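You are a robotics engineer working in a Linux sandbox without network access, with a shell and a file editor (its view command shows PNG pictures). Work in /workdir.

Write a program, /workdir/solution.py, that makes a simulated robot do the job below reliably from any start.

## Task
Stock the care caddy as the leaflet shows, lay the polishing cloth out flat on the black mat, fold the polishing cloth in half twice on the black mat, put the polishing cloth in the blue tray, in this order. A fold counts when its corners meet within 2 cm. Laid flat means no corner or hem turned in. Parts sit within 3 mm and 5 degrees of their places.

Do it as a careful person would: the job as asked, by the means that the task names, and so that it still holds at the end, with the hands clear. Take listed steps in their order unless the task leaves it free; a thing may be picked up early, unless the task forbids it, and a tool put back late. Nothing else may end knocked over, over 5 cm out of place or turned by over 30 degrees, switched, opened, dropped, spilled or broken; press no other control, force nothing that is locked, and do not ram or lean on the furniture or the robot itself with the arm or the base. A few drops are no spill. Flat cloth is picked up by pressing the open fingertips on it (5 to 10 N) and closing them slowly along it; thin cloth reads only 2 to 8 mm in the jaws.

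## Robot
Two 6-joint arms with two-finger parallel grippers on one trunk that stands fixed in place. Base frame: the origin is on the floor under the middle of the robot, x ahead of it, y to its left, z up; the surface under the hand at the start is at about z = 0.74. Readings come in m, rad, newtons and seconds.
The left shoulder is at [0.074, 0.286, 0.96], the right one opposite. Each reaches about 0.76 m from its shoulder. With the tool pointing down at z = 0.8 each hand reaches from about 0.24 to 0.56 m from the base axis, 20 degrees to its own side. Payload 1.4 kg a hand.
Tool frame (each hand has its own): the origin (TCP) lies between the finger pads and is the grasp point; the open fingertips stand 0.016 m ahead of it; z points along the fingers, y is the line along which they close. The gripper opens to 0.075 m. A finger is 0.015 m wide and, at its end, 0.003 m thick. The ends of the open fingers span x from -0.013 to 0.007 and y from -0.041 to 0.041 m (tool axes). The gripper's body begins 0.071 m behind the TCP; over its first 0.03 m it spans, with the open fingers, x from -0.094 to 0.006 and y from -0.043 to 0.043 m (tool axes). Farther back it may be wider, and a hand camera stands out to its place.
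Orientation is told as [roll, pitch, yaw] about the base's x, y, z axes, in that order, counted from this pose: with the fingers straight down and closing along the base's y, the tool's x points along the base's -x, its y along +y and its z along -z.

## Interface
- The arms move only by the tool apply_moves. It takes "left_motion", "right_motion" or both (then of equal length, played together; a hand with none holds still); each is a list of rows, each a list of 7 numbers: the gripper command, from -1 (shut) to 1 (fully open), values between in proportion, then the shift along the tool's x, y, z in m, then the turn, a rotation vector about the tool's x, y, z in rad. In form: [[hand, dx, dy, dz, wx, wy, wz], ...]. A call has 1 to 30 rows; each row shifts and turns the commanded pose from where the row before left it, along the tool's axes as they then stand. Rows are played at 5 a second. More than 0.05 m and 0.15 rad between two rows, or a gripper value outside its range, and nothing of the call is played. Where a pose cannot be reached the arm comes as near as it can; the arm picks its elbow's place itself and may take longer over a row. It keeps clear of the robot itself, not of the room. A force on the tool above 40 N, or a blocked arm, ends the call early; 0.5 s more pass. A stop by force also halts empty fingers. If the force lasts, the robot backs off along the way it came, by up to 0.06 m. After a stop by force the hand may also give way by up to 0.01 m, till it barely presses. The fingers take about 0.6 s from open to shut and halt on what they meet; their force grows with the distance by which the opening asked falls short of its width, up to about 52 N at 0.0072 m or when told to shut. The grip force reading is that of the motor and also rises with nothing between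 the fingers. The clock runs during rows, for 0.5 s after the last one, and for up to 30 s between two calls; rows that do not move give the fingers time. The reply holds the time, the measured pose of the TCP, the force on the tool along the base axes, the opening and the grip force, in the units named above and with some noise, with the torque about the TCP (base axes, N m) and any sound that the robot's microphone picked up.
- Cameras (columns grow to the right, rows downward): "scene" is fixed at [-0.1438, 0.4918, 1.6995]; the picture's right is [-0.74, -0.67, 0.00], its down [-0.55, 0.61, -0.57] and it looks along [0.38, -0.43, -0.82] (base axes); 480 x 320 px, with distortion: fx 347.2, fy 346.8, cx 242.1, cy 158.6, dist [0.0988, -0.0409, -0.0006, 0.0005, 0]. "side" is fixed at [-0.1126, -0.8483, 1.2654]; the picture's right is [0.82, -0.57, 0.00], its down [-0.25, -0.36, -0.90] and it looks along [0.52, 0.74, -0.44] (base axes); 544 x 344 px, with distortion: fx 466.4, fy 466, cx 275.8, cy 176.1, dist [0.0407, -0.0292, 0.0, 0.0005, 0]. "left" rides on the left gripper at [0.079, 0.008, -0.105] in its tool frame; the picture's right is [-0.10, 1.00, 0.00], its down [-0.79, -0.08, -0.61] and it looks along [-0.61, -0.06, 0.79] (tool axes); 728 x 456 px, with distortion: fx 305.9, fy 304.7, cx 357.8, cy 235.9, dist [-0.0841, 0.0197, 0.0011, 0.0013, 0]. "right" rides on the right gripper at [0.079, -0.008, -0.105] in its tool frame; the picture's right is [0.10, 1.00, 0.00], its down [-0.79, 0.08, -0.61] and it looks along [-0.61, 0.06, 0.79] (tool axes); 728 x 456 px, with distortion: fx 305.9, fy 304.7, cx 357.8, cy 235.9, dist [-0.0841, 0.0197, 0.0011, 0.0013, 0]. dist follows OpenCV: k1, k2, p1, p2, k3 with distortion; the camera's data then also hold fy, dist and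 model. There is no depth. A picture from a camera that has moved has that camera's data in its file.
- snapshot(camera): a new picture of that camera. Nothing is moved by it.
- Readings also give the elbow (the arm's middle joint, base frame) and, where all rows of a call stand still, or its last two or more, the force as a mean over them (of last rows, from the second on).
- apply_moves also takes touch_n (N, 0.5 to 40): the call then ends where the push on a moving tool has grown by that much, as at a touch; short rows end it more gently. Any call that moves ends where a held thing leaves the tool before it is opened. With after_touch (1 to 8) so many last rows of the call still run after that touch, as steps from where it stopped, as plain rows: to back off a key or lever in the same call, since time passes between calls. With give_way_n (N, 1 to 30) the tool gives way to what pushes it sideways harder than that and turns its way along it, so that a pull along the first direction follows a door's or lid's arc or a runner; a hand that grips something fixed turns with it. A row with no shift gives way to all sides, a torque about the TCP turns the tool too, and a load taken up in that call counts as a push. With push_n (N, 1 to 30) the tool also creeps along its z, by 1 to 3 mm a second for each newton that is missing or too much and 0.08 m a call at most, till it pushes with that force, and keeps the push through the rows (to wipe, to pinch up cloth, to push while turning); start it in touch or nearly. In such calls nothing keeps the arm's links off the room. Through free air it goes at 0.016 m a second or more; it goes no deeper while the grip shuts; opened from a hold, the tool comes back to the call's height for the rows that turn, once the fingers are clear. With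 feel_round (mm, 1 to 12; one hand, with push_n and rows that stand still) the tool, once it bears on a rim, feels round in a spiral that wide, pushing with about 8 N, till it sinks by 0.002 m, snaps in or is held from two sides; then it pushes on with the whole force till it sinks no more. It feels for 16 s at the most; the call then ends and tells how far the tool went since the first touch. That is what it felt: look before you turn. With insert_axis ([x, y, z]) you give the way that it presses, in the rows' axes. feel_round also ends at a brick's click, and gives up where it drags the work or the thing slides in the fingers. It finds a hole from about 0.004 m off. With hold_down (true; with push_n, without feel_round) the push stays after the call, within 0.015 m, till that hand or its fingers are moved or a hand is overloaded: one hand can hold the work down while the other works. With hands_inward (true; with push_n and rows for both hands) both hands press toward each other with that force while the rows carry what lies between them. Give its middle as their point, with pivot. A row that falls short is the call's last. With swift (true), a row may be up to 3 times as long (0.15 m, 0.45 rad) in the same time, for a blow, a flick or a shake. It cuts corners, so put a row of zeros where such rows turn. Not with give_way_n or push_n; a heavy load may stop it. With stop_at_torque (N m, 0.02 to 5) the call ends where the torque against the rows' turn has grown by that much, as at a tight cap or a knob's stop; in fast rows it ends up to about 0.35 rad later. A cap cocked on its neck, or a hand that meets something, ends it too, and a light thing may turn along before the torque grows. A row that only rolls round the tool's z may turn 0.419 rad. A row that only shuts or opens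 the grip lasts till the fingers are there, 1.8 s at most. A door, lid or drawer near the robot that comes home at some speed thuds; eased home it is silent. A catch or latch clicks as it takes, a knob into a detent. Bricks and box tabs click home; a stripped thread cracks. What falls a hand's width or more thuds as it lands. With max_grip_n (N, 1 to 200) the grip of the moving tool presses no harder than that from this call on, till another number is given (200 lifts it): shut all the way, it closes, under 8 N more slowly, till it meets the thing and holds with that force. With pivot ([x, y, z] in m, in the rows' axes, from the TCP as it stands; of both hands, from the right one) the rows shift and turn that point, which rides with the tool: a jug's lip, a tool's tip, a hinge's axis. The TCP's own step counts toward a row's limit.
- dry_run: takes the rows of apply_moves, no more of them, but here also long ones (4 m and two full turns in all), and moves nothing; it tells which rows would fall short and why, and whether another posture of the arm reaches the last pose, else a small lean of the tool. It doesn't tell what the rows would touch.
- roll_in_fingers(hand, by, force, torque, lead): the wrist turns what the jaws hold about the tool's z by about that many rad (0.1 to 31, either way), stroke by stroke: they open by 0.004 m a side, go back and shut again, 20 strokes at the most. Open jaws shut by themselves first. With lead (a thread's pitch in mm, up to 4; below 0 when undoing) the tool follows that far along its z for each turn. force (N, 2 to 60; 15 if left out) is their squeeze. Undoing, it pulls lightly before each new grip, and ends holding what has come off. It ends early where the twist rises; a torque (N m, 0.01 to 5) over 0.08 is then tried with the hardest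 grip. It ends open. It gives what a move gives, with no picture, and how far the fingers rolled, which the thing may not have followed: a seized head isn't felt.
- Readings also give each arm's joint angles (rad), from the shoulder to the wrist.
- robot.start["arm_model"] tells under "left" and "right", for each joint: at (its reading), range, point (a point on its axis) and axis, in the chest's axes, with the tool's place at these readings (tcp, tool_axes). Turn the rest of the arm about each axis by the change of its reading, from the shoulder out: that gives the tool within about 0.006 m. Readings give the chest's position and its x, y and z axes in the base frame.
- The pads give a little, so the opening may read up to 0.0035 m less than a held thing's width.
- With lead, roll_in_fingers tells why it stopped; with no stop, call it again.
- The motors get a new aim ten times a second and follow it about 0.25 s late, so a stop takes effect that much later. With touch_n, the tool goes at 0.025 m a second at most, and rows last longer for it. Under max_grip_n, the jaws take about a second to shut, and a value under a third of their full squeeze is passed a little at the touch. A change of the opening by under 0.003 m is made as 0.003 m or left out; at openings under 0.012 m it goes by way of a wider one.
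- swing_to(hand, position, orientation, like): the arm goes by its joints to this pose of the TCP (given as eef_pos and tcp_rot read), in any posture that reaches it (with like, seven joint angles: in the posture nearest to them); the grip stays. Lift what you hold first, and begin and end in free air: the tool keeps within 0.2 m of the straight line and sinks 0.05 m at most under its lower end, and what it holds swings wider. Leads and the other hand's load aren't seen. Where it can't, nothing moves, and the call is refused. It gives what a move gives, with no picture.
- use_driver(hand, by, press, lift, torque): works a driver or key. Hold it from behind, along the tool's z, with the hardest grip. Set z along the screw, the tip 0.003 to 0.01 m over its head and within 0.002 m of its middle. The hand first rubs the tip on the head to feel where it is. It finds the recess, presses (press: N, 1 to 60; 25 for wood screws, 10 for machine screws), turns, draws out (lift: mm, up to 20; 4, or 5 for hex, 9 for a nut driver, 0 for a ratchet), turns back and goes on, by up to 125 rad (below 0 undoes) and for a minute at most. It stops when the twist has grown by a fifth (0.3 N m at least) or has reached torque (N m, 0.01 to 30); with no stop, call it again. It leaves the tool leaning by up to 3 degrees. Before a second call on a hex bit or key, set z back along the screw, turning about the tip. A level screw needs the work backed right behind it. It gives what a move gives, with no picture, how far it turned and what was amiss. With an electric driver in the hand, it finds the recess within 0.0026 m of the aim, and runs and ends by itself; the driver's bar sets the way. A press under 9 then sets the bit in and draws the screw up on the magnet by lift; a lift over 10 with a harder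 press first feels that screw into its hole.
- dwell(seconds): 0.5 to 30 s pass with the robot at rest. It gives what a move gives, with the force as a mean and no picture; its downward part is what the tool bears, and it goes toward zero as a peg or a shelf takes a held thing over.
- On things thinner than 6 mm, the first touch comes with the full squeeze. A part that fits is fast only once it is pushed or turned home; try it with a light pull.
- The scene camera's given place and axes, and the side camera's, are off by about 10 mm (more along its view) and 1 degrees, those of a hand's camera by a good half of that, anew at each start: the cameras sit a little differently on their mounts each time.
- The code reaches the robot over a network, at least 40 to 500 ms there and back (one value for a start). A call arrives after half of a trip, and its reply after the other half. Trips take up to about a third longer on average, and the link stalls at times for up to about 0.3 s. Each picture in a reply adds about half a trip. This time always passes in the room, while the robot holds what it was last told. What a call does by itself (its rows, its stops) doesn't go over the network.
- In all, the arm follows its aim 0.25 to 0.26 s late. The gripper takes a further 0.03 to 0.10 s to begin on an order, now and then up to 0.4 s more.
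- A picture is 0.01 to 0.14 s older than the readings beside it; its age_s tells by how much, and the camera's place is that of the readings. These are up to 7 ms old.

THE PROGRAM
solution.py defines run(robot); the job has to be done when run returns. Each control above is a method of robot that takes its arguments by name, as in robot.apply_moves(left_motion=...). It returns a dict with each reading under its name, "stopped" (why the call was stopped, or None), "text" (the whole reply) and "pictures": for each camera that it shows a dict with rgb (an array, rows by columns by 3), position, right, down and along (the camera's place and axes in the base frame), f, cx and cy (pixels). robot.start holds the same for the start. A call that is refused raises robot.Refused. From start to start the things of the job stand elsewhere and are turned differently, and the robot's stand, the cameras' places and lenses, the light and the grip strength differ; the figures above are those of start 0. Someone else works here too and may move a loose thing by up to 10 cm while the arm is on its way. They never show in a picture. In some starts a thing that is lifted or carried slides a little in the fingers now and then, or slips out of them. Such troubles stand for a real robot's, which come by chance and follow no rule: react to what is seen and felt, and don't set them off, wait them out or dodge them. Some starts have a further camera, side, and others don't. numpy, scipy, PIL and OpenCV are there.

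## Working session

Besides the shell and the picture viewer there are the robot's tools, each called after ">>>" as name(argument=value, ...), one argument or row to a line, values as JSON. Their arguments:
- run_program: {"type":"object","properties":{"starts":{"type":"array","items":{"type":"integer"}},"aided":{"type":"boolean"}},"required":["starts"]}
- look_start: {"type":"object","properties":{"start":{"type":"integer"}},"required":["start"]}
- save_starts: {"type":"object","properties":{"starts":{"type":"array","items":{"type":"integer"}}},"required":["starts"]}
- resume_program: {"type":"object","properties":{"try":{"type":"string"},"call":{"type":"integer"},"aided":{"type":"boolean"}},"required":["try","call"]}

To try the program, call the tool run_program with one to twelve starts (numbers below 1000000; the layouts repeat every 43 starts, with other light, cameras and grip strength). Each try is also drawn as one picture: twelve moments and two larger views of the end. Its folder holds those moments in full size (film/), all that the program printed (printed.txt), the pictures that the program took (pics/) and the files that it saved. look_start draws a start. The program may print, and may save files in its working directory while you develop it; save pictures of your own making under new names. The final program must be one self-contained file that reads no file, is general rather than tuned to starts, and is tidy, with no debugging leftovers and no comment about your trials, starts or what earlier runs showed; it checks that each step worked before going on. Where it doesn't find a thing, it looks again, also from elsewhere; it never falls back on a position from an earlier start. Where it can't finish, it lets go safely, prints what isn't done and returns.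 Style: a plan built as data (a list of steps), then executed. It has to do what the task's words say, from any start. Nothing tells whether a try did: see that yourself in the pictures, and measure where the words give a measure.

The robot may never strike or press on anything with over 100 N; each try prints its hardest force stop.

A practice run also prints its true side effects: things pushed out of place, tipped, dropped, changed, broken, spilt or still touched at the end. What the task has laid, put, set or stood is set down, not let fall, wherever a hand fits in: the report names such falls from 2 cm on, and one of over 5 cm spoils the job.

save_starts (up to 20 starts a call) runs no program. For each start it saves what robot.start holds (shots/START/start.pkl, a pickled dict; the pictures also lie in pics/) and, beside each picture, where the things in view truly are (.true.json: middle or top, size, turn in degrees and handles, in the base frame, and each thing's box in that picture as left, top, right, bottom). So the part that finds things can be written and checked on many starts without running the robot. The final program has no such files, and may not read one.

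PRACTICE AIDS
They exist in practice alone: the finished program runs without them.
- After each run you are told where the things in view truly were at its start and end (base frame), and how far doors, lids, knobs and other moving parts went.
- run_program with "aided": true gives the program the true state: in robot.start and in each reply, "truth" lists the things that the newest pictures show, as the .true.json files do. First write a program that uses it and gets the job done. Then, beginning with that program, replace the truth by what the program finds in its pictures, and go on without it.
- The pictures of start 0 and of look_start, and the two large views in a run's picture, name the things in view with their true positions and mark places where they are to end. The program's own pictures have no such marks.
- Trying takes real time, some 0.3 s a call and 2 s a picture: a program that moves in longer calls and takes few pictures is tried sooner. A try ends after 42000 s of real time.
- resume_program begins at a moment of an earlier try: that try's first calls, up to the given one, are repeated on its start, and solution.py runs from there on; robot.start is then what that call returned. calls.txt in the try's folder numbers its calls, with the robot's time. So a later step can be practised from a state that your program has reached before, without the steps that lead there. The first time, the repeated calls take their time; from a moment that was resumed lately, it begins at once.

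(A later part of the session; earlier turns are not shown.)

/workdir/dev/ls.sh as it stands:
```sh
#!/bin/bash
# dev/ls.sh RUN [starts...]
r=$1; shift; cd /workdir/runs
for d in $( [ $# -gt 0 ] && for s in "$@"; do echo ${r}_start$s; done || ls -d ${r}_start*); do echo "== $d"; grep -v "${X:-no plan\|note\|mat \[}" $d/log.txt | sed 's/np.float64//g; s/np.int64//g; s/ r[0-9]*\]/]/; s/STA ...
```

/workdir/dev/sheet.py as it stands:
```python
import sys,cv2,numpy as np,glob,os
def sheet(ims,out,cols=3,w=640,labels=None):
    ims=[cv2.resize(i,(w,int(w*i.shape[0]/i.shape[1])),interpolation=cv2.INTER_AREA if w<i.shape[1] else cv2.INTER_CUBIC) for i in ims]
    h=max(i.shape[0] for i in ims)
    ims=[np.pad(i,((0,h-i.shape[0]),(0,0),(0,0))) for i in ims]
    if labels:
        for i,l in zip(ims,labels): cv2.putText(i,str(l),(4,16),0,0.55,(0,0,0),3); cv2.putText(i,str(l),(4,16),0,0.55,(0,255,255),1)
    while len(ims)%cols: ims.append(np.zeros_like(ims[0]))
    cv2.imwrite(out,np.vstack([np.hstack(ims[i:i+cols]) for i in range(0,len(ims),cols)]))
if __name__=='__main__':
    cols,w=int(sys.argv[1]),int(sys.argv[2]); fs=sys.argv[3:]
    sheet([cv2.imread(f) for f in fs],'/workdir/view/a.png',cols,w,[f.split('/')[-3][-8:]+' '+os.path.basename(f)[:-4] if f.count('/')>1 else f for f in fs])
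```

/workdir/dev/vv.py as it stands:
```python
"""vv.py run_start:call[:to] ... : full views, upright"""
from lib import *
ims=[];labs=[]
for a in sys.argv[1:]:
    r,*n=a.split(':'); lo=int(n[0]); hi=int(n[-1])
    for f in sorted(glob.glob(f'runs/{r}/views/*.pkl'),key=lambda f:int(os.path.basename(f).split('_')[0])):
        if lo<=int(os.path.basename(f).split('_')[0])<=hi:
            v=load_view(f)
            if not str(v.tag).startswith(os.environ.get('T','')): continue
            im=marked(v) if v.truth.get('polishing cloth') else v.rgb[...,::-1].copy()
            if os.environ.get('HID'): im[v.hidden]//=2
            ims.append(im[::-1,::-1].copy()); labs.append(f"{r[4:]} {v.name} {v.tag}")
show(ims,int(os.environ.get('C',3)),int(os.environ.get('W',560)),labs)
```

View /workdir/view/a.png

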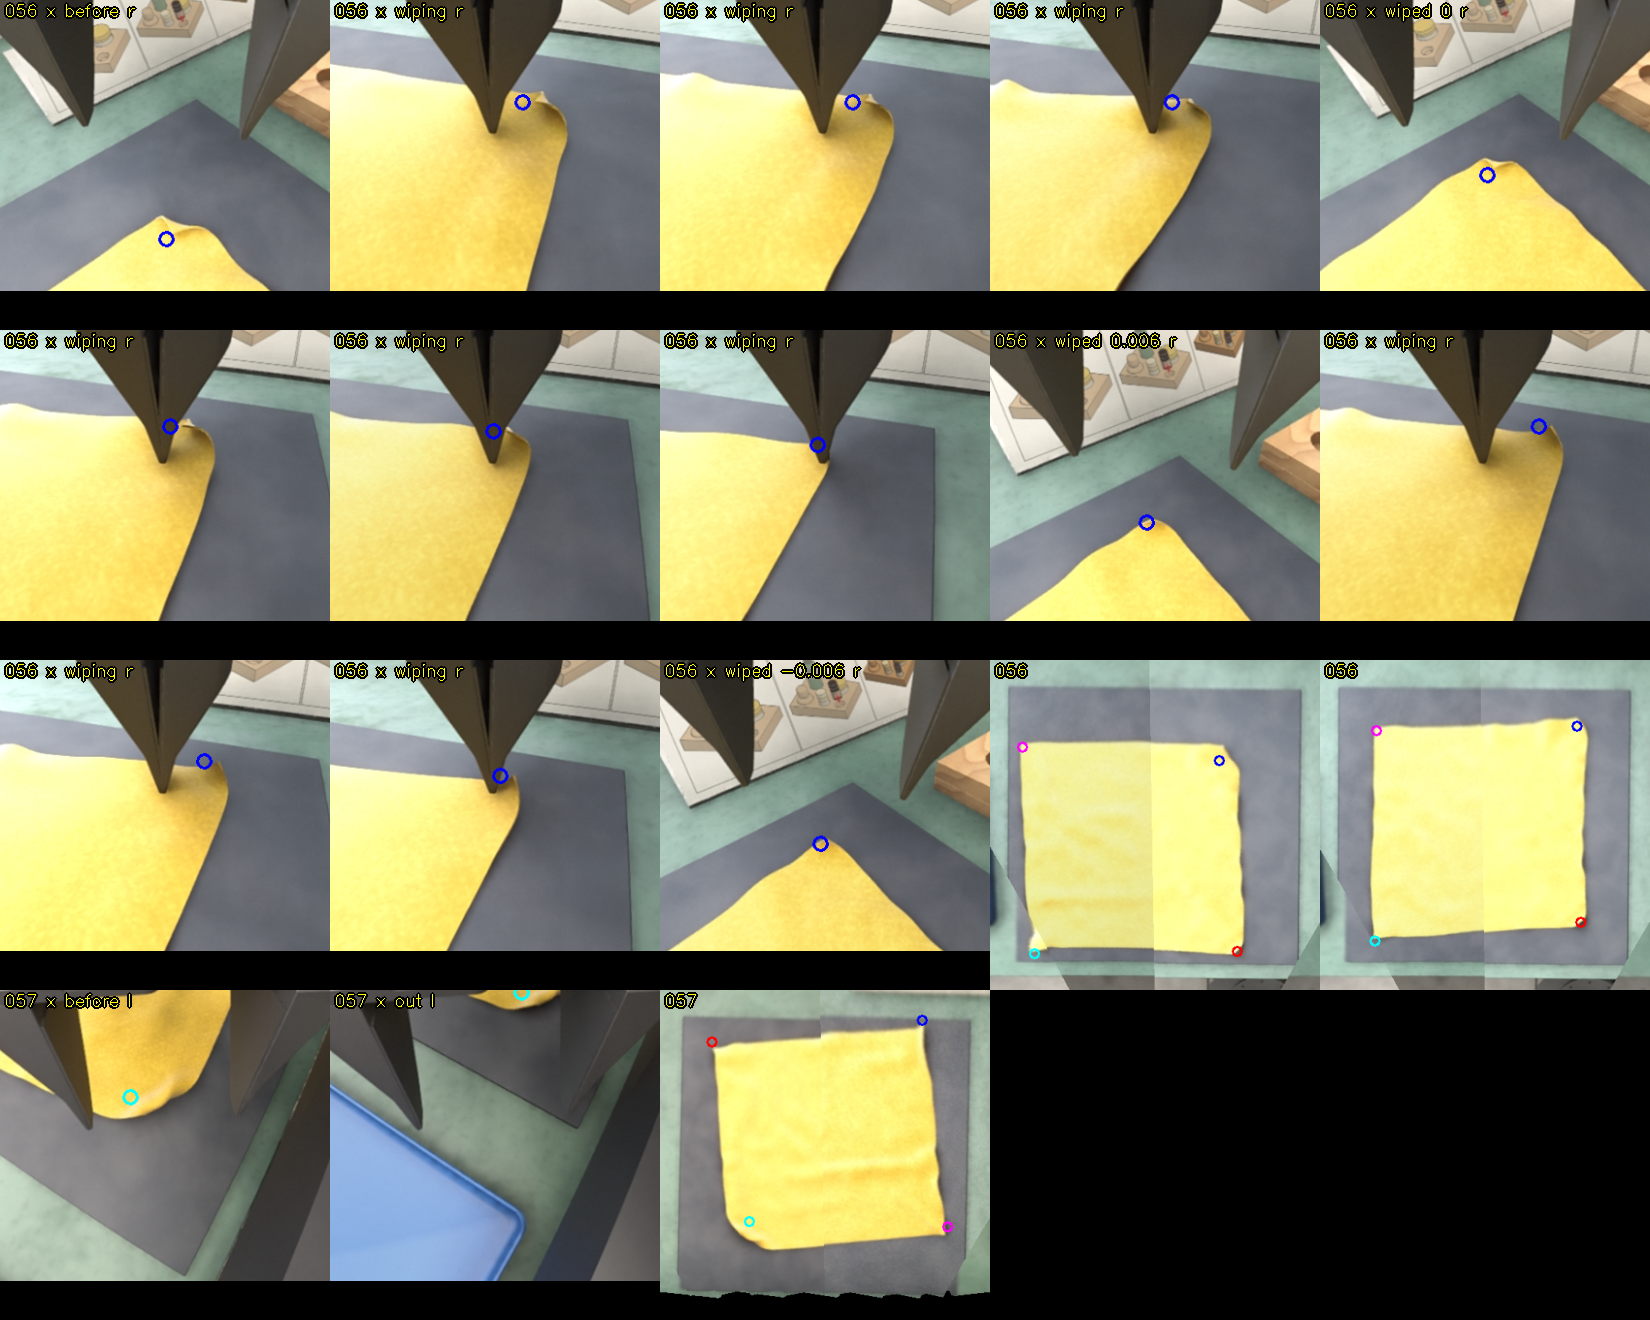

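```bash
cd /workdir && sed -n 4,30p runs/056_start8/calls.log | cut -c1-200; echo; cut -c1-200 runs/057_start0/calls.log | sed -n 3,24p; cat dev/x_iron.py dev/x_fric.py | cut -c1-220
```

```text
111 180.9 go l tips [344,26,43] aim [-74,325,193] F [-0.5,1.7,-0.2] w 0.0 | r tips [519,-151,36] aim [43,-22,32] F [2.1,0.5,-0.7] w 0.0 |
112 182.1 go l tips [343,26,9] aim [4,-4,29] F [0.1,-0.4,-0.1] w 0.0 | r tips [527,-150,10] aim [-7,4,31] F [-0.6,-0.1,0.9] w 0.0 |
113 182.9 trim l tips [345,28,8] aim [-7,-1,-5] F [-1.5,-0.4,1.0] w 0.0 | r tips [527,-148,7] aim [-4,-5,-4] F [-2.7,-1.5,-0.7] w 0.0 |
114 183.7 trim l tips [348,25,9] aim [-2,4,-3] F [-0.4,1.0,-0.2] w 0.0 | r tips [525,-146,6] aim [5,1,-1] F [0.7,-0.7,0.5] w 0.0 |
115 184.5 trim l tips [348,25,7] aim [-1,-3,1] F [1.4,-1.7,0.7] w 0.0 | r tips [526,-148,8] aim [-2,2,0] F [-1.6,-0.3,-0.2] w 0.0 |
116 185.8 go l tips [348,26,6] aim [-2,1,4] F [0.2,-0.3,5.7] w 0.0 | r tips [529,-147,5] aim [2,-1,8] F [-0.0,0.5,0.7] w 0.0 |
117 186.8 go l tips [347,26,5] aim [-5,3,-11] F [-1.5,-0.1,8.9] w 0.0 | r tips [529,-147,5] aim [-6,-3,-12] F [-0.3,-0.6,3.8] w 0.0 |
118 187.9 go l tips [347,26,5] aim [-5,4,-21] F [-0.1,-0.8,9.1] w 0.0 | r tips [542,-156,5] aim [-20,6,-18] F [-0.7,0.8,2.4] w 0.0 |
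120 189.3 go l tips [347,26,5] aim [-5,4,-21] F [-0.3,0.1,8.9] w 0.0 | r tips [553,-165,5] aim [-12,3,-12] F [-2.6,1.4,0.9] w 0.0 |
122 190.7 go l tips [348,26,5] aim [-5,4,-21] F [-1.2,-0.2,9.7] w 0.0 | r tips [562,-176,5] aim [-8,0,-13] F [-2.2,1.1,2.1] w 0.0 |
124 192.1 go l tips [350,28,64] aim [-8,2,-80] F [-0.5,0.1,-0.8] w 0.0 | r tips [552,-178,61] aim [16,-12,-69] F [0.4,-0.1,-1.0] w 0.0 |
125 194.9 go l tips [350,28,64] aim [0,-4,7] F [0.1,0.1,0.3] w 0.0 | r tips [559,-177,74] aim [-2,0,-1] F [-2.6,-1.0,0.2] w 74.7 |
128 198.0 go l tips [376,6,39] aim [-26,19,32] F [-0.5,1.2,-0.5] w 0.0 | r tips [541,-176,36] aim [18,-4,31] F [2.1,-0.2,0.1] w 0.0 |
129 199.4 go l tips [376,6,7] aim [0,-2,32] F [0.9,-0.7,1.6] w 0.0 | r tips [550,-175,12] aim [-7,1,30] F [-0.4,-1.0,1.0] w 0.0 |
130 200.2 trim l tips [374,4,8] aim [0,6,-8] F [-1.0,0.5,-0.4] w 0.0 | r tips [549,-175,7] aim [-2,-2,-3] F [-0.1,0.7,0.1] w 0.0 |
131 201.4 go l tips [373,4,6] aim [0,-1,0] F [0.2,0.3,5.0] w 0.0 | r tips [549,-175,5] aim [-3,-2,-4] F [-0.4,-0.0,4.9] w 0.0 |
132 202.4 go l tips [373,4,6] aim [-3,2,-12] F [-1.4,0.5,8.2] w 0.0 | r tips [549,-175,6] aim [-3,-2,-14] F [0.0,0.1,1.1] w 0.0 |
133 203.6 go l tips [373,4,6] aim [-3,2,-23] F [-0.8,1.2,9.2] w 0.0 | r tips [563,-186,6] aim [-10,11,6] F [-1.9,0.4,0.9] w 0.0 |
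135 204.9 go l tips [373,4,6] aim [-3,2,-23] F [0.0,0.1,8.7] w 0.0 | r tips [575,-197,6] aim [-12,7,-4] F [-2.2,0.2,1.0] w 0.0 |
137 206.3 go l tips [373,4,6] aim [-3,2,-23] F [0.0,0.5,9.4] w 0.0 | r tips [590,-212,5] aim [-13,8,-4] F [-2.9,-0.4,0.5] w 0.0 |
139 207.6 go l tips [375,3,65] aim [-5,3,-83] F [-0.7,0.3,-0.8] w 0.0 | r tips [582,-212,61] aim [9,-6,-59] F [0.8,-0.3,-0.5] w 0.0 |
140 210.3 go l tips [375,2,65] aim [0,-1,7] F [0.1,-0.2,0.4] w 0.0 | r tips [582,-198,69] aim [2,-16,4] F [-1.3,-1.1,0.3] w 74.7 |
143 211.7 go l tips [375,3,42] aim [0,-2,30] F [0.9,-0.3,0.6] w 0.0 | r tips [582,-197,69] aim [0,0,-2] F [-2.9,-0.8,0.1] w 74.7 |
144 214.3 go l tips [375,3,42] aim [-3,3,-9] F [1.0,-0.8,1.4] w 0.0 | r tips [550,-167,34] aim [32,-27,34] F [0.8,1.0,-1.0] w 0.0 |
145 215.5 go l tips [374,3,9] aim [-2,3,24] F [1.1,-0.7,0.2] w 0.0 | r tips [558,-167,7] aim [-6,2,34] F [-1.0,0.0,0.0] w 0.0 |
146 216.7 go l tips [374,3,6] aim [-2,3,-5] F [0.4,-0.2,5.5] w 0.0 | r tips [558,-166,5] aim [-3,-2,-5] F [-0.9,0.0,4.6] w 0.0 |
147 217.7 go l tips [374,3,6] aim [-2,3,-12] F [-0.2,0.3,8.6] w 0.0 | r tips [559,-166,6] aim [-4,-2,-13] F [-0.1,0.1,2.0] w 0.0 |

123 211.9 go l tips [218,148,69] aim [64,100,258] F [-0.7,0.5,0.8] w 75.0 | r tips [269,-395,237] aim [0,3,-5] F [-0.3,0.7,-0.4] w 75.0 |
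126 214.0 go l tips [266,103,37] aim [-51,42,26] F [0.0,0.4,-0.2] w 0.0 | r tips [269,-394,236] aim [0,2,-4] F [-0.1,-1.1,0.0] w 75.0 |
127 215.4 go l tips [265,103,6] aim [-1,-1,30] F [0.1,0.2,0.5] w 0.0 | r tips [269,-394,236] aim [0,2,-5] F [-0.3,0.5,0.4] w 75.0 |
128 216.2 trim l tips [269,98,10] aim [-7,9,-8] F [-0.9,0.9,0.0] w 0.0 | r tips [269,-394,236] aim [0,2,-4] F [0.3,0.1,1.0] w 75.0 |
129 217.0 trim l tips [267,99,7] aim [1,-4,2] F [0.4,0.0,-0.7] w 0.0 | r tips [269,-394,236] aim [0,2,-4] F [-0.3,0.3,0.3] w 75.0 |
130 218.2 go l tips [266,99,5] aim [-2,-1,4] F [0.9,0.2,8.9] w 0.0 | r tips [269,-394,236] aim [0,2,-4] F [0.3,-0.2,0.4] w 75.0 |
131 219.2 go l tips [265,101,7] aim [-3,1,-12] F [0.3,0.2,-0.8] w 0.0 | r tips [269,-394,236] aim [0,2,-4] F [0.4,1.1,0.4] w 75.0 |
132 222.2 go l tips [264,221,8] aim [5,-127,5] F [0.1,-0.5,0.1] w 0.0 | r tips [269,-394,236] aim [0,2,-4] F [0.1,-0.4,-0.3] w 75.0 |
133 223.2 go l tips [265,220,68] aim [0,1,-59] F [0.2,0.9,-0.3] w 0.0 | r tips [269,-394,236] aim [0,2,-4] F [-0.2,-0.5,-0.2] w 75.0 |
134 224.9 go l tips [214,260,68] aim [54,-37,7] F [-0.4,-0.3,0.6] w 75.0 | r tips [269,-394,236] aim [0,2,-4] F [-0.8,-0.5,1.5] w 75.0 |
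137 227.0 go l tips [294,197,39] aim [-85,63,27] F [-0.6,0.0,0.3] w 0.0 | r tips [269,-393,235] aim [0,1,-3] F [0.0,-0.4,0.7] w 75.0 |
138 228.2 go l tips [291,198,7] aim [7,-3,33] F [-0.4,-0.3,-0.6] w 0.0 | r tips [269,-393,235] aim [0,2,-4] F [0.4,-1.0,0.0] w 75.0 |
139 229.0 trim l tips [295,198,9] aim [-9,1,-6] F [0.1,0.7,0.1] w 0.0 | r tips [269,-393,235] aim [0,2,-4] F [0.4,-0.6,-0.3] w 75.0 |
140 229.8 trim l tips [292,197,7] aim [4,1,1] F [1.3,-0.2,0.1] w 0.0 | r tips [269,-393,235] aim [0,2,-4] F [0.7,0.3,1.0] w 75.0 |
141 230.7 trim l tips [294,197,10] aim [-4,-1,-2] F [-0.3,0.8,-0.1] w 0.0 | r tips [269,-393,235] aim [0,2,-4] F [-0.1,-0.5,-0.1] w 75.0 |
142 231.9 go l tips [295,196,3] aim [4,-1,9] F [0.7,0.2,3.6] w 0.0 | r tips [269,-393,235] aim [0,2,-4] F [0.2,-0.4,0.6] w 75.0 |
143 232.9 go l tips [295,196,3] aim [-6,4,-7] F [0.8,0.4,6.7] w 0.0 | r tips [269,-393,235] aim [0,2,-4] F [0.6,0.5,-0.2] w 75.0 |
144 235.9 go l tips [285,104,6] aim [3,98,-12] F [-1.4,3.3,3.3] w 0.0 | r tips [269,-393,235] aim [0,2,-3] F [0.4,0.7,0.3] w 75.0 |
145 237.0 go l tips [293,80,56] aim [-8,23,-52] F [-0.1,0.4,-0.2] w 0.0 | r tips [269,-393,235] aim [0,1,-3] F [-0.2,0.8,-0.3] w 75.0 |
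146 238.4 go l tips [222,119,55] aim [66,-20,16] F [1.4,-1.1,-0.6] w 75.0 | r tips [269,-393,235] aim [0,1,-3] F [-0.1,-0.2,0.0] w 75.0 |
147 239.5 go l tips [221,119,55] aim [-10,21,15] F [0.7,-0.5,-0.4] w 75.0 | r tips [269,-392,235] aim [0,1,-3] F [0.0,-0.1,0.6] w 75.0 |
148 240.5 go l tips [221,119,55] aim [-10,21,15] F [0.6,-0.5,-0.5] w 75.0 | r tips [269,-392,235] aim [0,1,-3] F [0.1,-0.2,0.4] w 75.0 |

def press(c, s, pose, W, force):
    hand = c.hands[s]; c.travel({s: c.above(s, pose, 0.04)}, {s: W}, rest=1); f0 = hand.force[2]; c.move({s: [raised(pose, 0.018), pose]}, speed=0.12, rest=1)
    for _ in range(3):
        if abs(force - hand.force[2]) < 1.5: break
        c.shift({s: -UP*np.clip((force - hand.force[2]) / 500, -0.012, 0.016)}, rest=2)
    say('pressed', f0, hand.force, c.tips(s))
def at_corner(c, h, i, depth, closing_along=True):
    k = corners(); inw = unit((k[(i+2) % 4] - k[i])*[1, 1, 0]); s = 'left' if k[i, 1] > h.middle[1] else 'right'
    p = at_height(k[i] + depth*inw, MAT_Z); _, yaw, lean = h.options(s, Grasp(p, inw), heading(inw) + math.pi/2*closing_along)[0]
    c.travel({other_side(s): c.home(other_side(s))}); say('corner', i, s, math.degrees(yaw), math.degrees(lean), math.degrees(heading(inw)))
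    return s, inw, with_tips_at(p, tool_axes(yaw, lean))
def done(c, s, t):
    c.move({s: c.above(s, c.pose(s), 0.06)}, persist=True); shot(c, s, t)
def tap(c, h, i, depth=0.008, force=10):
    s, inw, pose = at_corner(c, h, i, depth); press(c, s, pose, 0.0, force); shot(c, s, 'down'); c.rig.robot.dwell(seconds=1.5); done(c, s, 'tap')
def unpinch(c, h, i, depth=0.04, force=6, tilt=0.0, W=0.06):
    s, inw, pose = at_corner(c, h, i, depth); pose = with_tips_at(tips_of(pose), rot(tilt*np.cross(UP, inw)) @ pose[:3, :3])
    press(c, s, pose, 0.0, force); shot(c, s, 'down'); hand = c.hands[s]; y = pose[:3, 1]*np.sign(pose[:3, 1] @ -inw)
    c.rig.play({s: [(shifted(hand.goal, w/2*y), grip_for(w)) for w in np.linspace(0.008, W, 7)]}); shot(c, s, 'open'); done(c, s, 'unpinch')
def wipe(c, h, i, depth=0.05, force=3, W=0.0):
    s, inw, pose = at_corner(c, h, i, depth, False); o = other_side(s); k = corners(); p = at_height(k[(i+2) % 4] - 0.1*inw, MAT_Z)
    _, yaw, lean = h.options(o, Grasp(p, X), 0.0)[0]; press(c, o, with_tips_at(p, tool_axes(yaw, lean)), 0.04, 12)
    press(c, s, pose, W, force); shot(c, s, 'down'); c.shift({s: -(depth+0.015)*inw}, speed=0.05); shot(c, s, 'out'); done(c, s, 'wipe'); c.move({o: c.above(o, c.pose(o), 0.06)})
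VAR = dict(I1=lambda c, h, n: [tap(c, h, 0), tap(c, h, 1, 0.02), unpinch(c, h, 3)],
           I2=lambda c, h, n: [unpinch(c, h, 0), unpinch(c, h, 1, tilt=0.06)],
           I3=lambda c, h, n: [wipe(c, h, 0), wipe(c, h, 1, W=0.015)],
           J1=lambda c, h, n: [unpinch(c, h, 1, 0.03, tilt=0.05), unpinch(c, h, 0, 0.03, tilt=0.05)],
           J2=lambda c, h, n: [wipe(c, h, 1, 0.04)])
def run(robot):
    robot = Spy(robot); rig = Rig(robot); h = rig.hands['right']; arm = h.arm
    rng = np.random.default_rng(1); cmd = arm.first.copy(); rec = []
    def send(poses, kind):
        nonlocal cmd
        rows = []
        for p in poses:
            s = inverse(cmd) @ p; six = np.r_[s[:3, 3], rotvec(s[:3, :3])]; rows.append([1.0, *map(float, six)]); cmd = cmd @ nudge(six)
        r = rig.take(robot.apply_moves(right_motion=rows))
        rec.append(dict(kind=kind, cmd=cmd.copy(), qc=arm.solve(cmd), q=h.q.copy(), qp=arm.solve(h.pose), pose=h.pose.copy(), t=r['t'], f=h.force.copy(), n=len(rows)))
    for place, lean in (([0.395, -0.2, 0.86], 0.4), ([0.52, -0.3, 0.86], 0.3)):
        goal = frame(tool_axes(0.0, lean), place); a = cmd.copy()
        send([blend(a, goal, s) for s in np.linspace(0, 1, 13)[1:]], 'far')
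        send([cmd], 'rest'); send([cmd], 'rest')
        q0 = arm.solve(goal)
        # slow triangle waves on all joints
        d = np.zeros(6)
        for way, n in ((1, 5), (-1, 10), (1, 8)):
            for _ in range(n):
                d += way * np.array([0.003, 0.005, -0.005, 0.005, 0.005, 0.005]); send([arm.forward(q0 + d)], 'tri')
        send([cmd], 'rest'); send([cmd] * 10, 'rest')
        for _ in range(10):
            d = rng.uniform(-1, 1, 6) * [0.012, 0.025, 0.025, 0.025, 0.02, 0.02]; send([arm.forward(q0 + d)], 'rand')
    pickle.dump(rec, open('rec.pkl', 'wb'))
```

```bash
cd /workdir && N=170 dev/ls.sh 055 | grep -v "team\|jaw" | sed 's/open //; s/area //; s/fill /f/; s/ yaw / y/' | cut -c1-150
```

```text
== 055_start0
[19] S 0.2 0.0181 
[20]   act drape 0.04 ['-']
[35] S0 0.33 0.0255 
[37]   act hang 0.07 ['-', '-', 0.24]
[66] S1 0.75 0.0603 
[67]   act hang 0.62 ['1', '0', 0.24]
[94] S2 0.65 0.0546 
[95]   act hang 0.6 ['2', '3', 0.24]
[118] S3 0.96 0.0793 sides [277,285,280,288] miss [0,4,5,28] f0.964 y5 off [-9,13] true [7,-5,-6,48] z [9,10,1,1]
[118]   act untuck ((3),)
[145] S4 0.95 0.0791 sides [285,283,279,280] miss [2,6,7,20] f0.961 y6 off [-12,9] true [9,-4,-5,49] z [8,10,1,1]
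[145]   act tauten ()
[175] S5 0.98 0.0800 sides [281,285,280,284] miss [1,-1,3,20] f0.955 y1 off [11,0] true [10,-10,-8,46] z [7,6,1,1]
[175]   act turn_out ((3),)
[189] S6 0.99 0.0813 sides [283,285,284,288] miss [1,-1,1,22] f0.965 y1 off [8,2] true [10,-8,-10,48] z [7,6,1,1]
[190]   act hang 0.85 ['1', '0', 0.24]
[217] S7 0.94 0.0777 sides [278,282,270,286] miss [3,-1,5,20] f0.956 y2 off [13,-5] true [11,-8,-7,46] z [5,5,6,1]
[217]   act untuck ((3),)
[245] S8 0.97 0.0796 sides [284,288,278,279] miss [3,2,10,3] f0.974 y1 off [5,2] true [12,-7,-3,7] z [5,6,6,1]
[245] FLAT 9
[265] F1 0.51 0.0430 sides [149,292,144,291] miss [3,4,4,6] f0.978 y1 off [8,1] MEET {21:2,30:1}
[279] HINDERED F2 the cloth is not where it was seen
[282] F2 0.45 0.0375 sides [191,128,170,339] miss [42,-38,-25,32] f0.795 y3 off [16,-2] MEET {21:2,30:2}
== 055_start1
[19] S 0.21 0.0191 
[20]   act drape 0.06 ['-']
[34] S0 0.4 0.0320 
[35]   act hang 0.5 ['-', '0', 0.24]
[54] S1 0.77 0.0626 
[55]   act hang 0.68 ['-', '3', 0.24]
[84] S2 0.81 0.0662 
[85]   act hang 0.12 ['-', '-', 0.24]
[105] S3 0.78 0.0642 
[106]   act hang 0.66 ['-', '0', 0.24]
[135] S4 0.71 0.0578 
[136]   act hang 0.65 ['-', '1', 0.24]
[157] S5 0.79 0.0653 
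[162]   act hang 0.44 ['-', '0', 0.24]
[183] S6 0.79 0.0642 
[187]   act hang 0.55 ['-', '1', 0.24]
[206] S7 0.85 0.0693 
[213]   act hang 0.52 ['-', '0', 0.24]
[269] ERROR File "solution.py", line 2560, in run | File "solution.py", line 2550, in cloth_job | File "solution.py", line 2542, in attempt | File "so
== 055_start10
[19] S 0.24 0.0199 
[20]   act drape 0.04 ['2']
[37] S0 0.27 0.0208 
[38]   act hang 0.07 ['-', '3', 0.24]
[61] S1 0.85 0.0706 sides [277,286,225,282] miss [10,9,5,-5] f0.913 y-1 off [-27,20] true [15,4,-3,37] z [1,1,1,7]
[62]   act hang 0.65 ['1', '0', 0.24]
[83] S2 0.94 0.0781 sides [277,276,276,287] miss [5,3,-3,4] f0.950 y1 off [15,-7] true [11,-3,-8,5] z [3,2,8,8]
[83] FLAT 3
[102] F1 0.5 0.0426 sides [146,291,146,290] miss [5,2,3,5] f0.970 y-2 off [-16,3] MEET {21:0,30:6}
[116] HINDERED F2 the cloth is not where it was seen
[119] F2 0.43 0.0358 sides [145,199,164,274] miss [8,-1,-18,24] f0.792 y-4 off [-2,2] MEET {21:1,30:7}
== 055_start11
[19] S 0.24 0.0202 
[20]   act drape 0.05 ['-']
[35] S0 0.41 0.0327 
[36]   act hang 0.29 ['-', '1', 0.3]
[58] S1 0.7 0.0574 
[59]   act hang 0.74 ['0', '1', 0.24]
[90] S2 0.9 0.0740 sides [265,300,282,246] miss [3,13,9,11] f0.905 y-2 off [15,5] true [14,13,4,6] z [3,11,2,1]
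[90]   act tauten ()
[121] S3 0.91 0.0755 sides [271,298,282,247] miss [9,9,5,1] f0.921 y-1 off [17,-4] true [14,10,6,-5] z [1,3,1,1]
[121]   act tauten ()
[150] S4 0.91 0.0754 sides [281,290,277,247] miss [11,10,-1,0] f0.916 y1 off [2,-21] true [16,14,1,-5] z [1,3,1,1]
[150]   act untuck ((0),)
[181] S5 0.92 0.0763 sides [276,286,283,260] miss [22,7,-2,3] f0.921 y5 off [-10,-35] true [19,11,-1,-2] z [10,3,1,1]
[181]   act turn_out ((0),)
[197] S6 0.94 0.0782 sides [279,287,281,269] miss [21,4,-1,0] f0.932 y5 off [-12,-38] true [13,8,1,-4] z [-3,2,1,1]
[201]   act hang 0.72 ['1', '2', 0.24]
[221] HINDERED S7 the cloth did not come up in the fingers
[227] S7 0.94 0.0781 sides [279,287,281,269] miss [20,4,-1,1] f0.935 y5 off [-12,-38] true [13,8,1,-4] z [-3,2,1,1]
[227]   act untuck ((0),)
[260] S8 0.93 0.0756 sides [274,294,281,251] miss [9,9,2,1] f0.915 y4 off [-26,-51] true [1,11,2,-5] z [-3,1,1,1]
[260]   act tauten ()
[291] S9 0.99 0.0822 sides [284,289,284,284] miss [1,2,3,2] f0.964 y1 off [-5,-15] true [-3,6,4,-2] z [1,3,1,1]
[291] FLAT 10
[301] HINDERED F1 the cloth did not come up in the fingers
[306] F1 0.93 0.0775 sides [249,290,284,290] miss [1,0,7,7] f0.927 y-3 off [1,-19] MEET {}
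== 055_start13
[19] S 0.23 0.0174 
[20]   act drape 0.04 ['1']
[41] HINDERED S0 the cloth did not come up in the fingers
[48] S0 0.24 0.0181 
[49]   act drape 0.02 ['-']
[80] S1 0.22 0.0164 
[81]   act drape 0.06 ['-']
[98] S2 0.46 0.0366 
[99]   act hang 0.26 ['3', '-', 0.24]
[119] S3 0.57 0.0459 
[120]   act hang 0.64 ['1', '2', 0.24]
[142] S4 0.97 0.0802 sides [277,284,284,287] miss [4,0,7,15] f0.967 y2 off [2,-11] true [1,-1,14,12] z [11,2,18,19]
[142]   act untuck ((3),)
[169] S5 0.99 0.0808 sides [283,283,283,285] miss [4,0,5,7] f0.972 y1 off [-7,-4] true [2,-1,12,4] z [10,2,18,16]
[169] FLAT 6
[179] HINDERED F1 the cloth did not come up in the fingers
[184] F1 0.9 0.0741 sides [239,284,280,288] miss [4,-1,10,12] f0.906 y-2 off [4,-12] MEET {}
== 055_start16
[19] S 0.21 0.0176 
[20]   act drape 0.04 ['-']
[39] HINDERED S0 the cloth did not come up in the fingers
[46] S0 0.21 0.0165 
[47]   act drape 0.03 ['1']
[64] S1 0.29 0.0231 
[71]   act hang 0.07 ['1', '3', 0.24]
[96] S2 0.52 0.0420 
[97]   act hang 0.5 ['0', '3', 0.24]
[118] S3 0.94 0.0772 sides [280,272,274,283] miss [8,1,-4,6] f0.955 y-4 off [8,8] true [-3,-5,3,7] z [1,1,5,1]
[118]   act tauten ()
[148] S4 1.0 0.0824 sides [286,288,286,283] miss [1,2,-1,0] f0.975 y1 off [2,0] true [-9,-3,9,1] z [1,1,6,1]
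[148] FLAT 5
[167] F1 0.52 0.0425 sides [144,292,147,289] miss [5,4,4,3] f0.990 y1 off [-40,-2] MEET {10:2,32:3}
[197] F2 0.26 0.0206 sides [145,139,143,145] miss [4,7,0,3] f0.963 y7 off [-37,56] MEET {10:5,20:8,21:3,30:8,31:11,32:12}
[212] Q 0.25 0.0196 sides [138,143,146,132] miss [0,9,2,4] f0.942 y10 off [-34,56] MEET {10:4,20:4,21:0,30:13,31:9,32:9}
[233] T 0.22 0.0183 sides [127,113,150,161] miss [16,-4,0,6] f0.851 y7 off [-53,342] MEET {10:3,20:5,21:6,30:7,31:10,32:9}
[233] in tray [109,96] 0.78
== 055_start2
[19] S 0.2 0.0164 
[20]   act drape 0.05 ['-']
[37] HINDERED S0 the cloth did not come up in the fingers
[44] S0 0.21 0.0174 
[45]   act drape 0.05 ['1']
[62] S1 0.53 0.0426 
[63]   act hang 0.3 ['1', '3', 0.3]
[84] S2 0.66 0.0538 
[85]   act hang 0.42 ['1', '2', 0.24]
[106] S3 0.84 0.0697 
[107]   act hang 0.11 ['1', '2', 0.24]
[132] ERROR File "solution.py", line 2560, in run | File "solution.py", line 2550, in cloth_job | File "solution.py", line 2542, in attempt | File "so
== 055_start23
[21] S 0.26 0.0208 
[22]   act drape 0.04 ['3']
[37] S0 0.34 0.0275 
[38]   act hang 0.38 ['3', '-', 0.24]
[60] S1 0.33 0.0263 
[61]   act drape 0.08 ['1']
[77] S2 0.4 0.0336 
[78]   act hang 0.38 ['-', '1', 0.3]
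[100] S3 0.56 0.0458 
[101]   act hang 0.52 ['3', '0', 0.24]
[129] ERROR File "solution.py", line 2560, in run | File "solution.py", line 2550, in cloth_job | File "solution.py", line 2542, in attempt | File "so
== 055_start31
[21] S 0.23 0.0171 
[23]   act drape 0.08 ['-']
[37] S0 0.49 0.0382 
[38]   act hang 0.47 ['-', '-', 0.24]
[59] S1 0.68 0.0566 
[60]   act hang 0.44 ['0', '-', 0.24]
[91] S2 0.87 0.0687 
[92]   act hang 0.54 ['3', '0', 0.24]
[125] S3 0.83 0.0696 
[126]   act hang 0.65 ['2', '1', 0.24]
[148] S4 0.96 0.0791 sides [279,286,277,279] miss [-6,4,3,4] f0.968 y0 off [0,-9] true [2,4,-6,3] z [9,1,3,1]
[148] FLAT 5
[168] F1 0.5 0.0421 sides [144,292,143,289] miss [1,3,3,6] f0.984 y-3 off [-28,-4] MEET {10:7,32:5}
[182] HINDERED F2 the cloth is not where it was seen
[185] F2 0.42 0.0348 sides [168,141,161,279] miss [23,-22,-22,19] f0.742 y-5 off [-11,-6] MEET {10:6,32:4}
== 055_start5
[21] S 0.22 0.0165 
[22]   act drape 0.05 ['3']
[39] S0 0.38 0.0297 
[40]   act drape 0.09 ['-']
[57] S1 0.42 0.0328 
[58]   act hang 0.44 ['3', '0', 0.24]
[77] S2 0.86 0.0721 sides [260,248,274,298] miss [6,0,2,28] f0.897 y6 off [1,-12] true [-7,7,16,31] z [5,10,7,16]
[77]   act tauten ()
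[109] S3 0.97 0.0777 sides [275,278,276,280] miss [-2,1,-1,3] f0.935 y1 off [-4,-4] true [-14,0,11,7] z [5,2,12,17]
[109]   act tauten ()
[140] S4 0.98 0.0788 sides [278,278,277,283] miss [0,0,-1,3] f0.935 y2 off [-3,0] true [-15,4,8,6] z [4,2,9,17]
[140] FLAT 5
[159] F1 0.52 0.0431 sides [152,289,140,298] miss [12,0,2,5] f0.938 y4 off [-22,-3] MEET {10:25,32:25}
[190] F2 0.26 0.0208 sides [147,130,146,156] miss [6,4,6,8] f0.908 y3 off [-8,43] MEET {10:36,20:2,21:35,30:2,31:39,32:5}
[203] Q 0.25 0.0201 sides [140,135,149,146] miss [5,4,8,8] f0.909 y2 off [-7,43] MEET {10:36,20:3,21:35,30:1,31:36,32:2}
[223] T 0.22 0.0186 sides [137,109,147,156] miss [9,1,2,11] f0.851 y14 off [-72,350] MEET {10:13,20:5,21:8,30:5,31:8,32:1}
[223] in tray [113,90] 0.785
== 055_start8
[19] S 0.18 0.0156 
[20]   act drape 0.06 ['1']
[37] S0 0.51 0.0397 
[38]   act hang 0.55 ['-', '-', 0.24]
[57] S1 0.69 0.0560 
[61]   act hang 0.26 ['-', '0', 0.3]
[81] S2 0.52 0.0418 
[82]   act hang 0.49 ['0', '3', 0.24]
[103] S3 0.95 0.0782 sides [279,282,272,284] miss [7,15,4,-6] f0.951 y1 off [-1,9] true [7,30,2,-3] z [16,11,1,11]
[103]   act untuck ((1),)
[131] S4 0.96 0.0784 sides [275,282,282,280] miss [7,11,7,-4] f0.952 y-1 off [2,3] true [8,26,4,-6] z [16,12,1,8]
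[131]   act tauten ()
[162] S5 0.95 0.0780 sides [276,281,279,275] miss [2,11,0,-7] f0.928 y-2 off [6,-6] true [3,27,-2,-7] z [17,12,1,7]
[162]   act turn_out ((1),)
[176] S6 0.96 0.0805 sides [279,281,285,285] miss [4,10,1,0] f0.947 y-2 off [11,-14] true [4,23,-2,-2] z [17,14,1,5]
[177]   act hang 0.67 ['1', '2', 0.24]
[208] S7 0.9 0.0739 sides [260,262,272,292] miss [12,3,4,5] f0.901 y6 off [14,-4] true [10,24,-2,0] z [15,9,6,4]
[208]   act tauten ()
[238] S8 0.91 0.0752 sides [268,278,277,267] miss [0,8,4,-10] f0.901 y-1 off [7,-8] true [1,24,0,-9] z [15,10,4,8]
[238]   act tauten ()
[266] S9 0.96 0.0799 sides [280,285,281,278] miss [4,10,2,-6] f0.966 y1 off [10,-4] true [3,23,1,-8] z [12,11,5,5]
[266] FLAT 10
[285] F1 0.52 0.0428 sides [152,287,139,295] miss [10,1,0,5] f0.922 y-2 off [-22,0] MEET {10:31,32:13}
[299] HINDERED F2 the cloth is not where it was seen
[302] F2 0.46 0.0368 sides [197,128,158,317] miss [51,-31,-27,14] f0.769 y6 off [-8,-1] MEET {10:38,32:13}
== 055_start9
[21] S 0.19 0.0153 
[22]   act drape 0.06 ['-']
[38] S0 0.37 0.0291 
[39]   act hang 0.25 ['3', '1', 0.24]
[59] S1 0.49 0.0402 
[60]   act hang 0.58 ['0', '1', 0.24]
[81] S2 0.92 0.0762 sides [271,280,275,276] miss [9,-1,-2,3] f0.940 y-1 off [6,9] true [7,2,-3,5] z [14,18,10,6]
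[81]   act tauten ()
[110] S3 0.95 0.0771 sides [273,287,280,271] miss [3,3,7,-1] f0.897 y-1 off [5,4] true [0,4,-6,3] z [12,16,3,6]
[110]   act tauten ()
[141] S4 0.99 0.0804 sides [282,290,281,277] miss [0,3,3,-1] f0.947 y0 off [0,1] true [0,3,-4,0] z [10,12,4,5]
[141] FLAT 5
[158] F1 0.5 0.0434 sides [146,294,149,289] miss [2,4,4,3] f0.991 y-0 off [-48,-1] MEET {21:3,30:6}
[174] HINDERED F2 the cloth is not where it was seen
[177] F2 0.42 0.0346 sides [156,158,165,269] miss [13,-15,-19,20] f0.744 y-1 off [-34,0] MEET {21:3,30:5}
```

```bash
cd /workdir && cat dev/lib.py | cut -c1-200; cat dev/seq.py dev/ov.py; ./py dev/vv.py 055_start5:138:160
```

```text
import sys,pickle,glob,json,os
_ns={}
for f in sorted(glob.glob('/workdir/src/*.py')): exec(compile(open(f).read(),f,'exec'),globals())
sys.path.insert(0,'/workdir/dev')
from sheet import sheet
np.set_printoptions(precision=4,suppress=True,linewidth=160)
def start(s): return pickle.load(open(f'/workdir/shots/{s}/start.pkl','rb'))
def truth(s):
    th={}
    for f in glob.glob(f'/workdir/shots/{s}/pics/*.true.json'):
        for t in json.load(open(f))['things']: th[t['name']]=t
    return th
STARTS=sorted(int(x) for x in os.listdir('/workdir/shots'))
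def zoom(im,x0,y0,x1,y1,k=3,step=20,gain=1.0):
    c=cv2.resize(np.clip(im[y0:y1,x0:x1]*gain,0,255).astype(np.uint8),None,fx=k,fy=k,interpolation=cv2.INTER_CUBIC)
    for x in range(-(-x0//step)*step,x1,step):
        X=int((x-x0+.5)*k); cv2.line(c,(X,0),(X,8),(0,0,255)); cv2.putText(c,str(x),(X-12,20),0,0.38,(0,0,255))
        for y in range(-(-y0//step)*step,y1,step): cv2.circle(c,(X,int((y-y0+.5)*k)),1,(0,0,255),-1)
    for y in range(-(-y0//step)*step,y1,step):
        Y=int((y-y0+.5)*k); cv2.putText(c,str(y),(0,Y+4),0,0.38,(0,0,255))
    return c
def load_view(f):
    d=pickle.load(open(f,'rb')); v=View.__new__(View); v.__dict__.update(d); v.images={}
    v.rgb=cv2.imdecode(d['png'],1); v.hidden=np.unpackbits(d['hid'])[:v.height*v.width].reshape(v.height,v.width)>0
    return v
def views(run,tag=None):
    vs=[load_view(f) for f in sorted(glob.glob(f'{run}/views/*.pkl'))]
    return [v for v in vs if tag is None or str(v.tag).startswith(tag)]
def marked(v):
    im=v.rgb[...,::-1].copy(); c=v.truth.get('polishing cloth')
    if c:
        for i,p in enumerate(v.project(np.array(c['own_corners']))):
            if np.isfinite(p).all() and abs(p).max()<3000: cv2.circle(im,tuple(np.round(p).astype(int)),7,[(0,0,255),(255,0,0),(255,0,255),(255,255,0)][i],2)
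    return im
def ortho(vs,centre,half=0.27,z=MAT_Z+0.003,step=0.001):
    g=level_grid([*centre[:2],0],(half,half),step,z); acc=np.zeros(g.shape,np.float32); best=np.full(g.shape[:2],-9.0)
    for v in vs:
        px=v.project(g); ok=sample((~v.hidden).astype(np.float32),px)>.99
        d=g-v.pose[:3,3]; sc=np.where(ok,-np.linalg.norm(d[...,:2],axis=2),-9); up=sc>best
        acc[up]=sample(v.rgb,px)[up]; best=np.maximum(best,sc)
    return acc[...,::-1].astype(np.uint8).copy(),g
def drawtop(vs,centre,half=0.27,z=MAT_Z+0.003,tips=True):
    im,g=ortho(vs,centre,half,z); P=lambda p:(int(round((p[1]-g[0,0,1])/.001)),int(round((p[0]-g[0,0,0])/.001)))
    f=Footprint(vs,centre,half,z)
    if tips:
        for t in f.tips(): cv2.line(im,P(t.point),P(t.point-0.015*t.inward),(0,0,255),2)
    for i,p in enumerate(vs[0].truth['polishing cloth']['own_corners']): cv2.circle(im,P(p),6,[(0,0,255),(255,0,0),(255,0,255),(255,255,0)][i],2)
    return im[::-1,::-1].copy()
def show(ims,cols=3,w=640,labels=None): sheet(ims,'/workdir/view/a.png',cols,w,labels)
class Still:
    Refused=RuntimeError
    def __init__(s,n): s.start=start(n)
def cell_at(n,mat=None):
    c=Cell(Still(n)); m=truth(n)['black mat']['top'] if mat is None else mat; c.mat=Mat([m[0],m[1],0]); return c
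def virtual(c,side,pose,width,otherpose=None):
    v=View(c.rig.robot.start['pictures'][side]); v.pose=pose@c.arms[side].mount(); v.hidden=gripper_mask(v,c.arms[side].finger_mount,width)
    if otherpose is not None: v.hide_balls(*c.balls(SIDES[1-SIDES.index(side)],otherpose,width))
    return v
"""seq.py RUN starts : overview after each action"""
from lib import *
run=sys.argv[1]; ims=[];labs=[]; N=int(os.environ.get('N',8)); A=int(os.environ.get('A',0))
for s in sys.argv[2:]:
    vs=sorted(views(f'runs/{run}_start{s}','over'),key=lambda v:int(v.name.split('_')[0])); row=[]
    for t,g in itertools.groupby(vs,key=lambda v:v.tag):
        g=list(g); c=g[-1].truth['polishing cloth']
        if t=='over S' and not os.environ.get('HEAP'): continue
        mid=c['centre'] if apart(c['centre'],g[0].mat)>0.15 else g[0].mat
        im=drawtop(g[:2] if mid is g[0].mat else g[::-1],mid,float(os.environ.get('H',0.24)),tips=not os.environ.get('NT'))
        row.append((im,f'{s}:{g[0].name[:3]} {t[5:]} {c["lies_open"]}'))
    row=row[A:A+N]; row+=[(np.zeros_like(im),'')]*(N-len(row))
    ims+=[r[0] for r in row]; labs+=[r[1] for r in row]
show(ims,int(os.environ.get('C',N)),int(os.environ.get('W',250)),labs)
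"""ov.py run_start:TAG ... : top views of chosen overviews"""
from lib import *
ims=[];labs=[]
for a in sys.argv[1:]:
    r,*tags=a.split(':'); vs=sorted(views(f'runs/{r}','over'),key=lambda v:int(v.name.split('_')[0]))
    for t in tags:
        g=[v for v in vs if v.tag=='over '+t]
        if not g: continue
        c=g[-1].truth['polishing cloth']; H=float(os.environ.get('H',0.19))
        ims.append(drawtop(g,c['centre'],H,tips=False)); labs.append(f"{r[9:]} {t} {c['lies_open']} z{[round(1000*p[2]-744) for p in c['own_corners']]}".replace(', ',','))
show(ims,int(os.environ.get('C',5)),int(os.environ.get('W',340)),labs)
```

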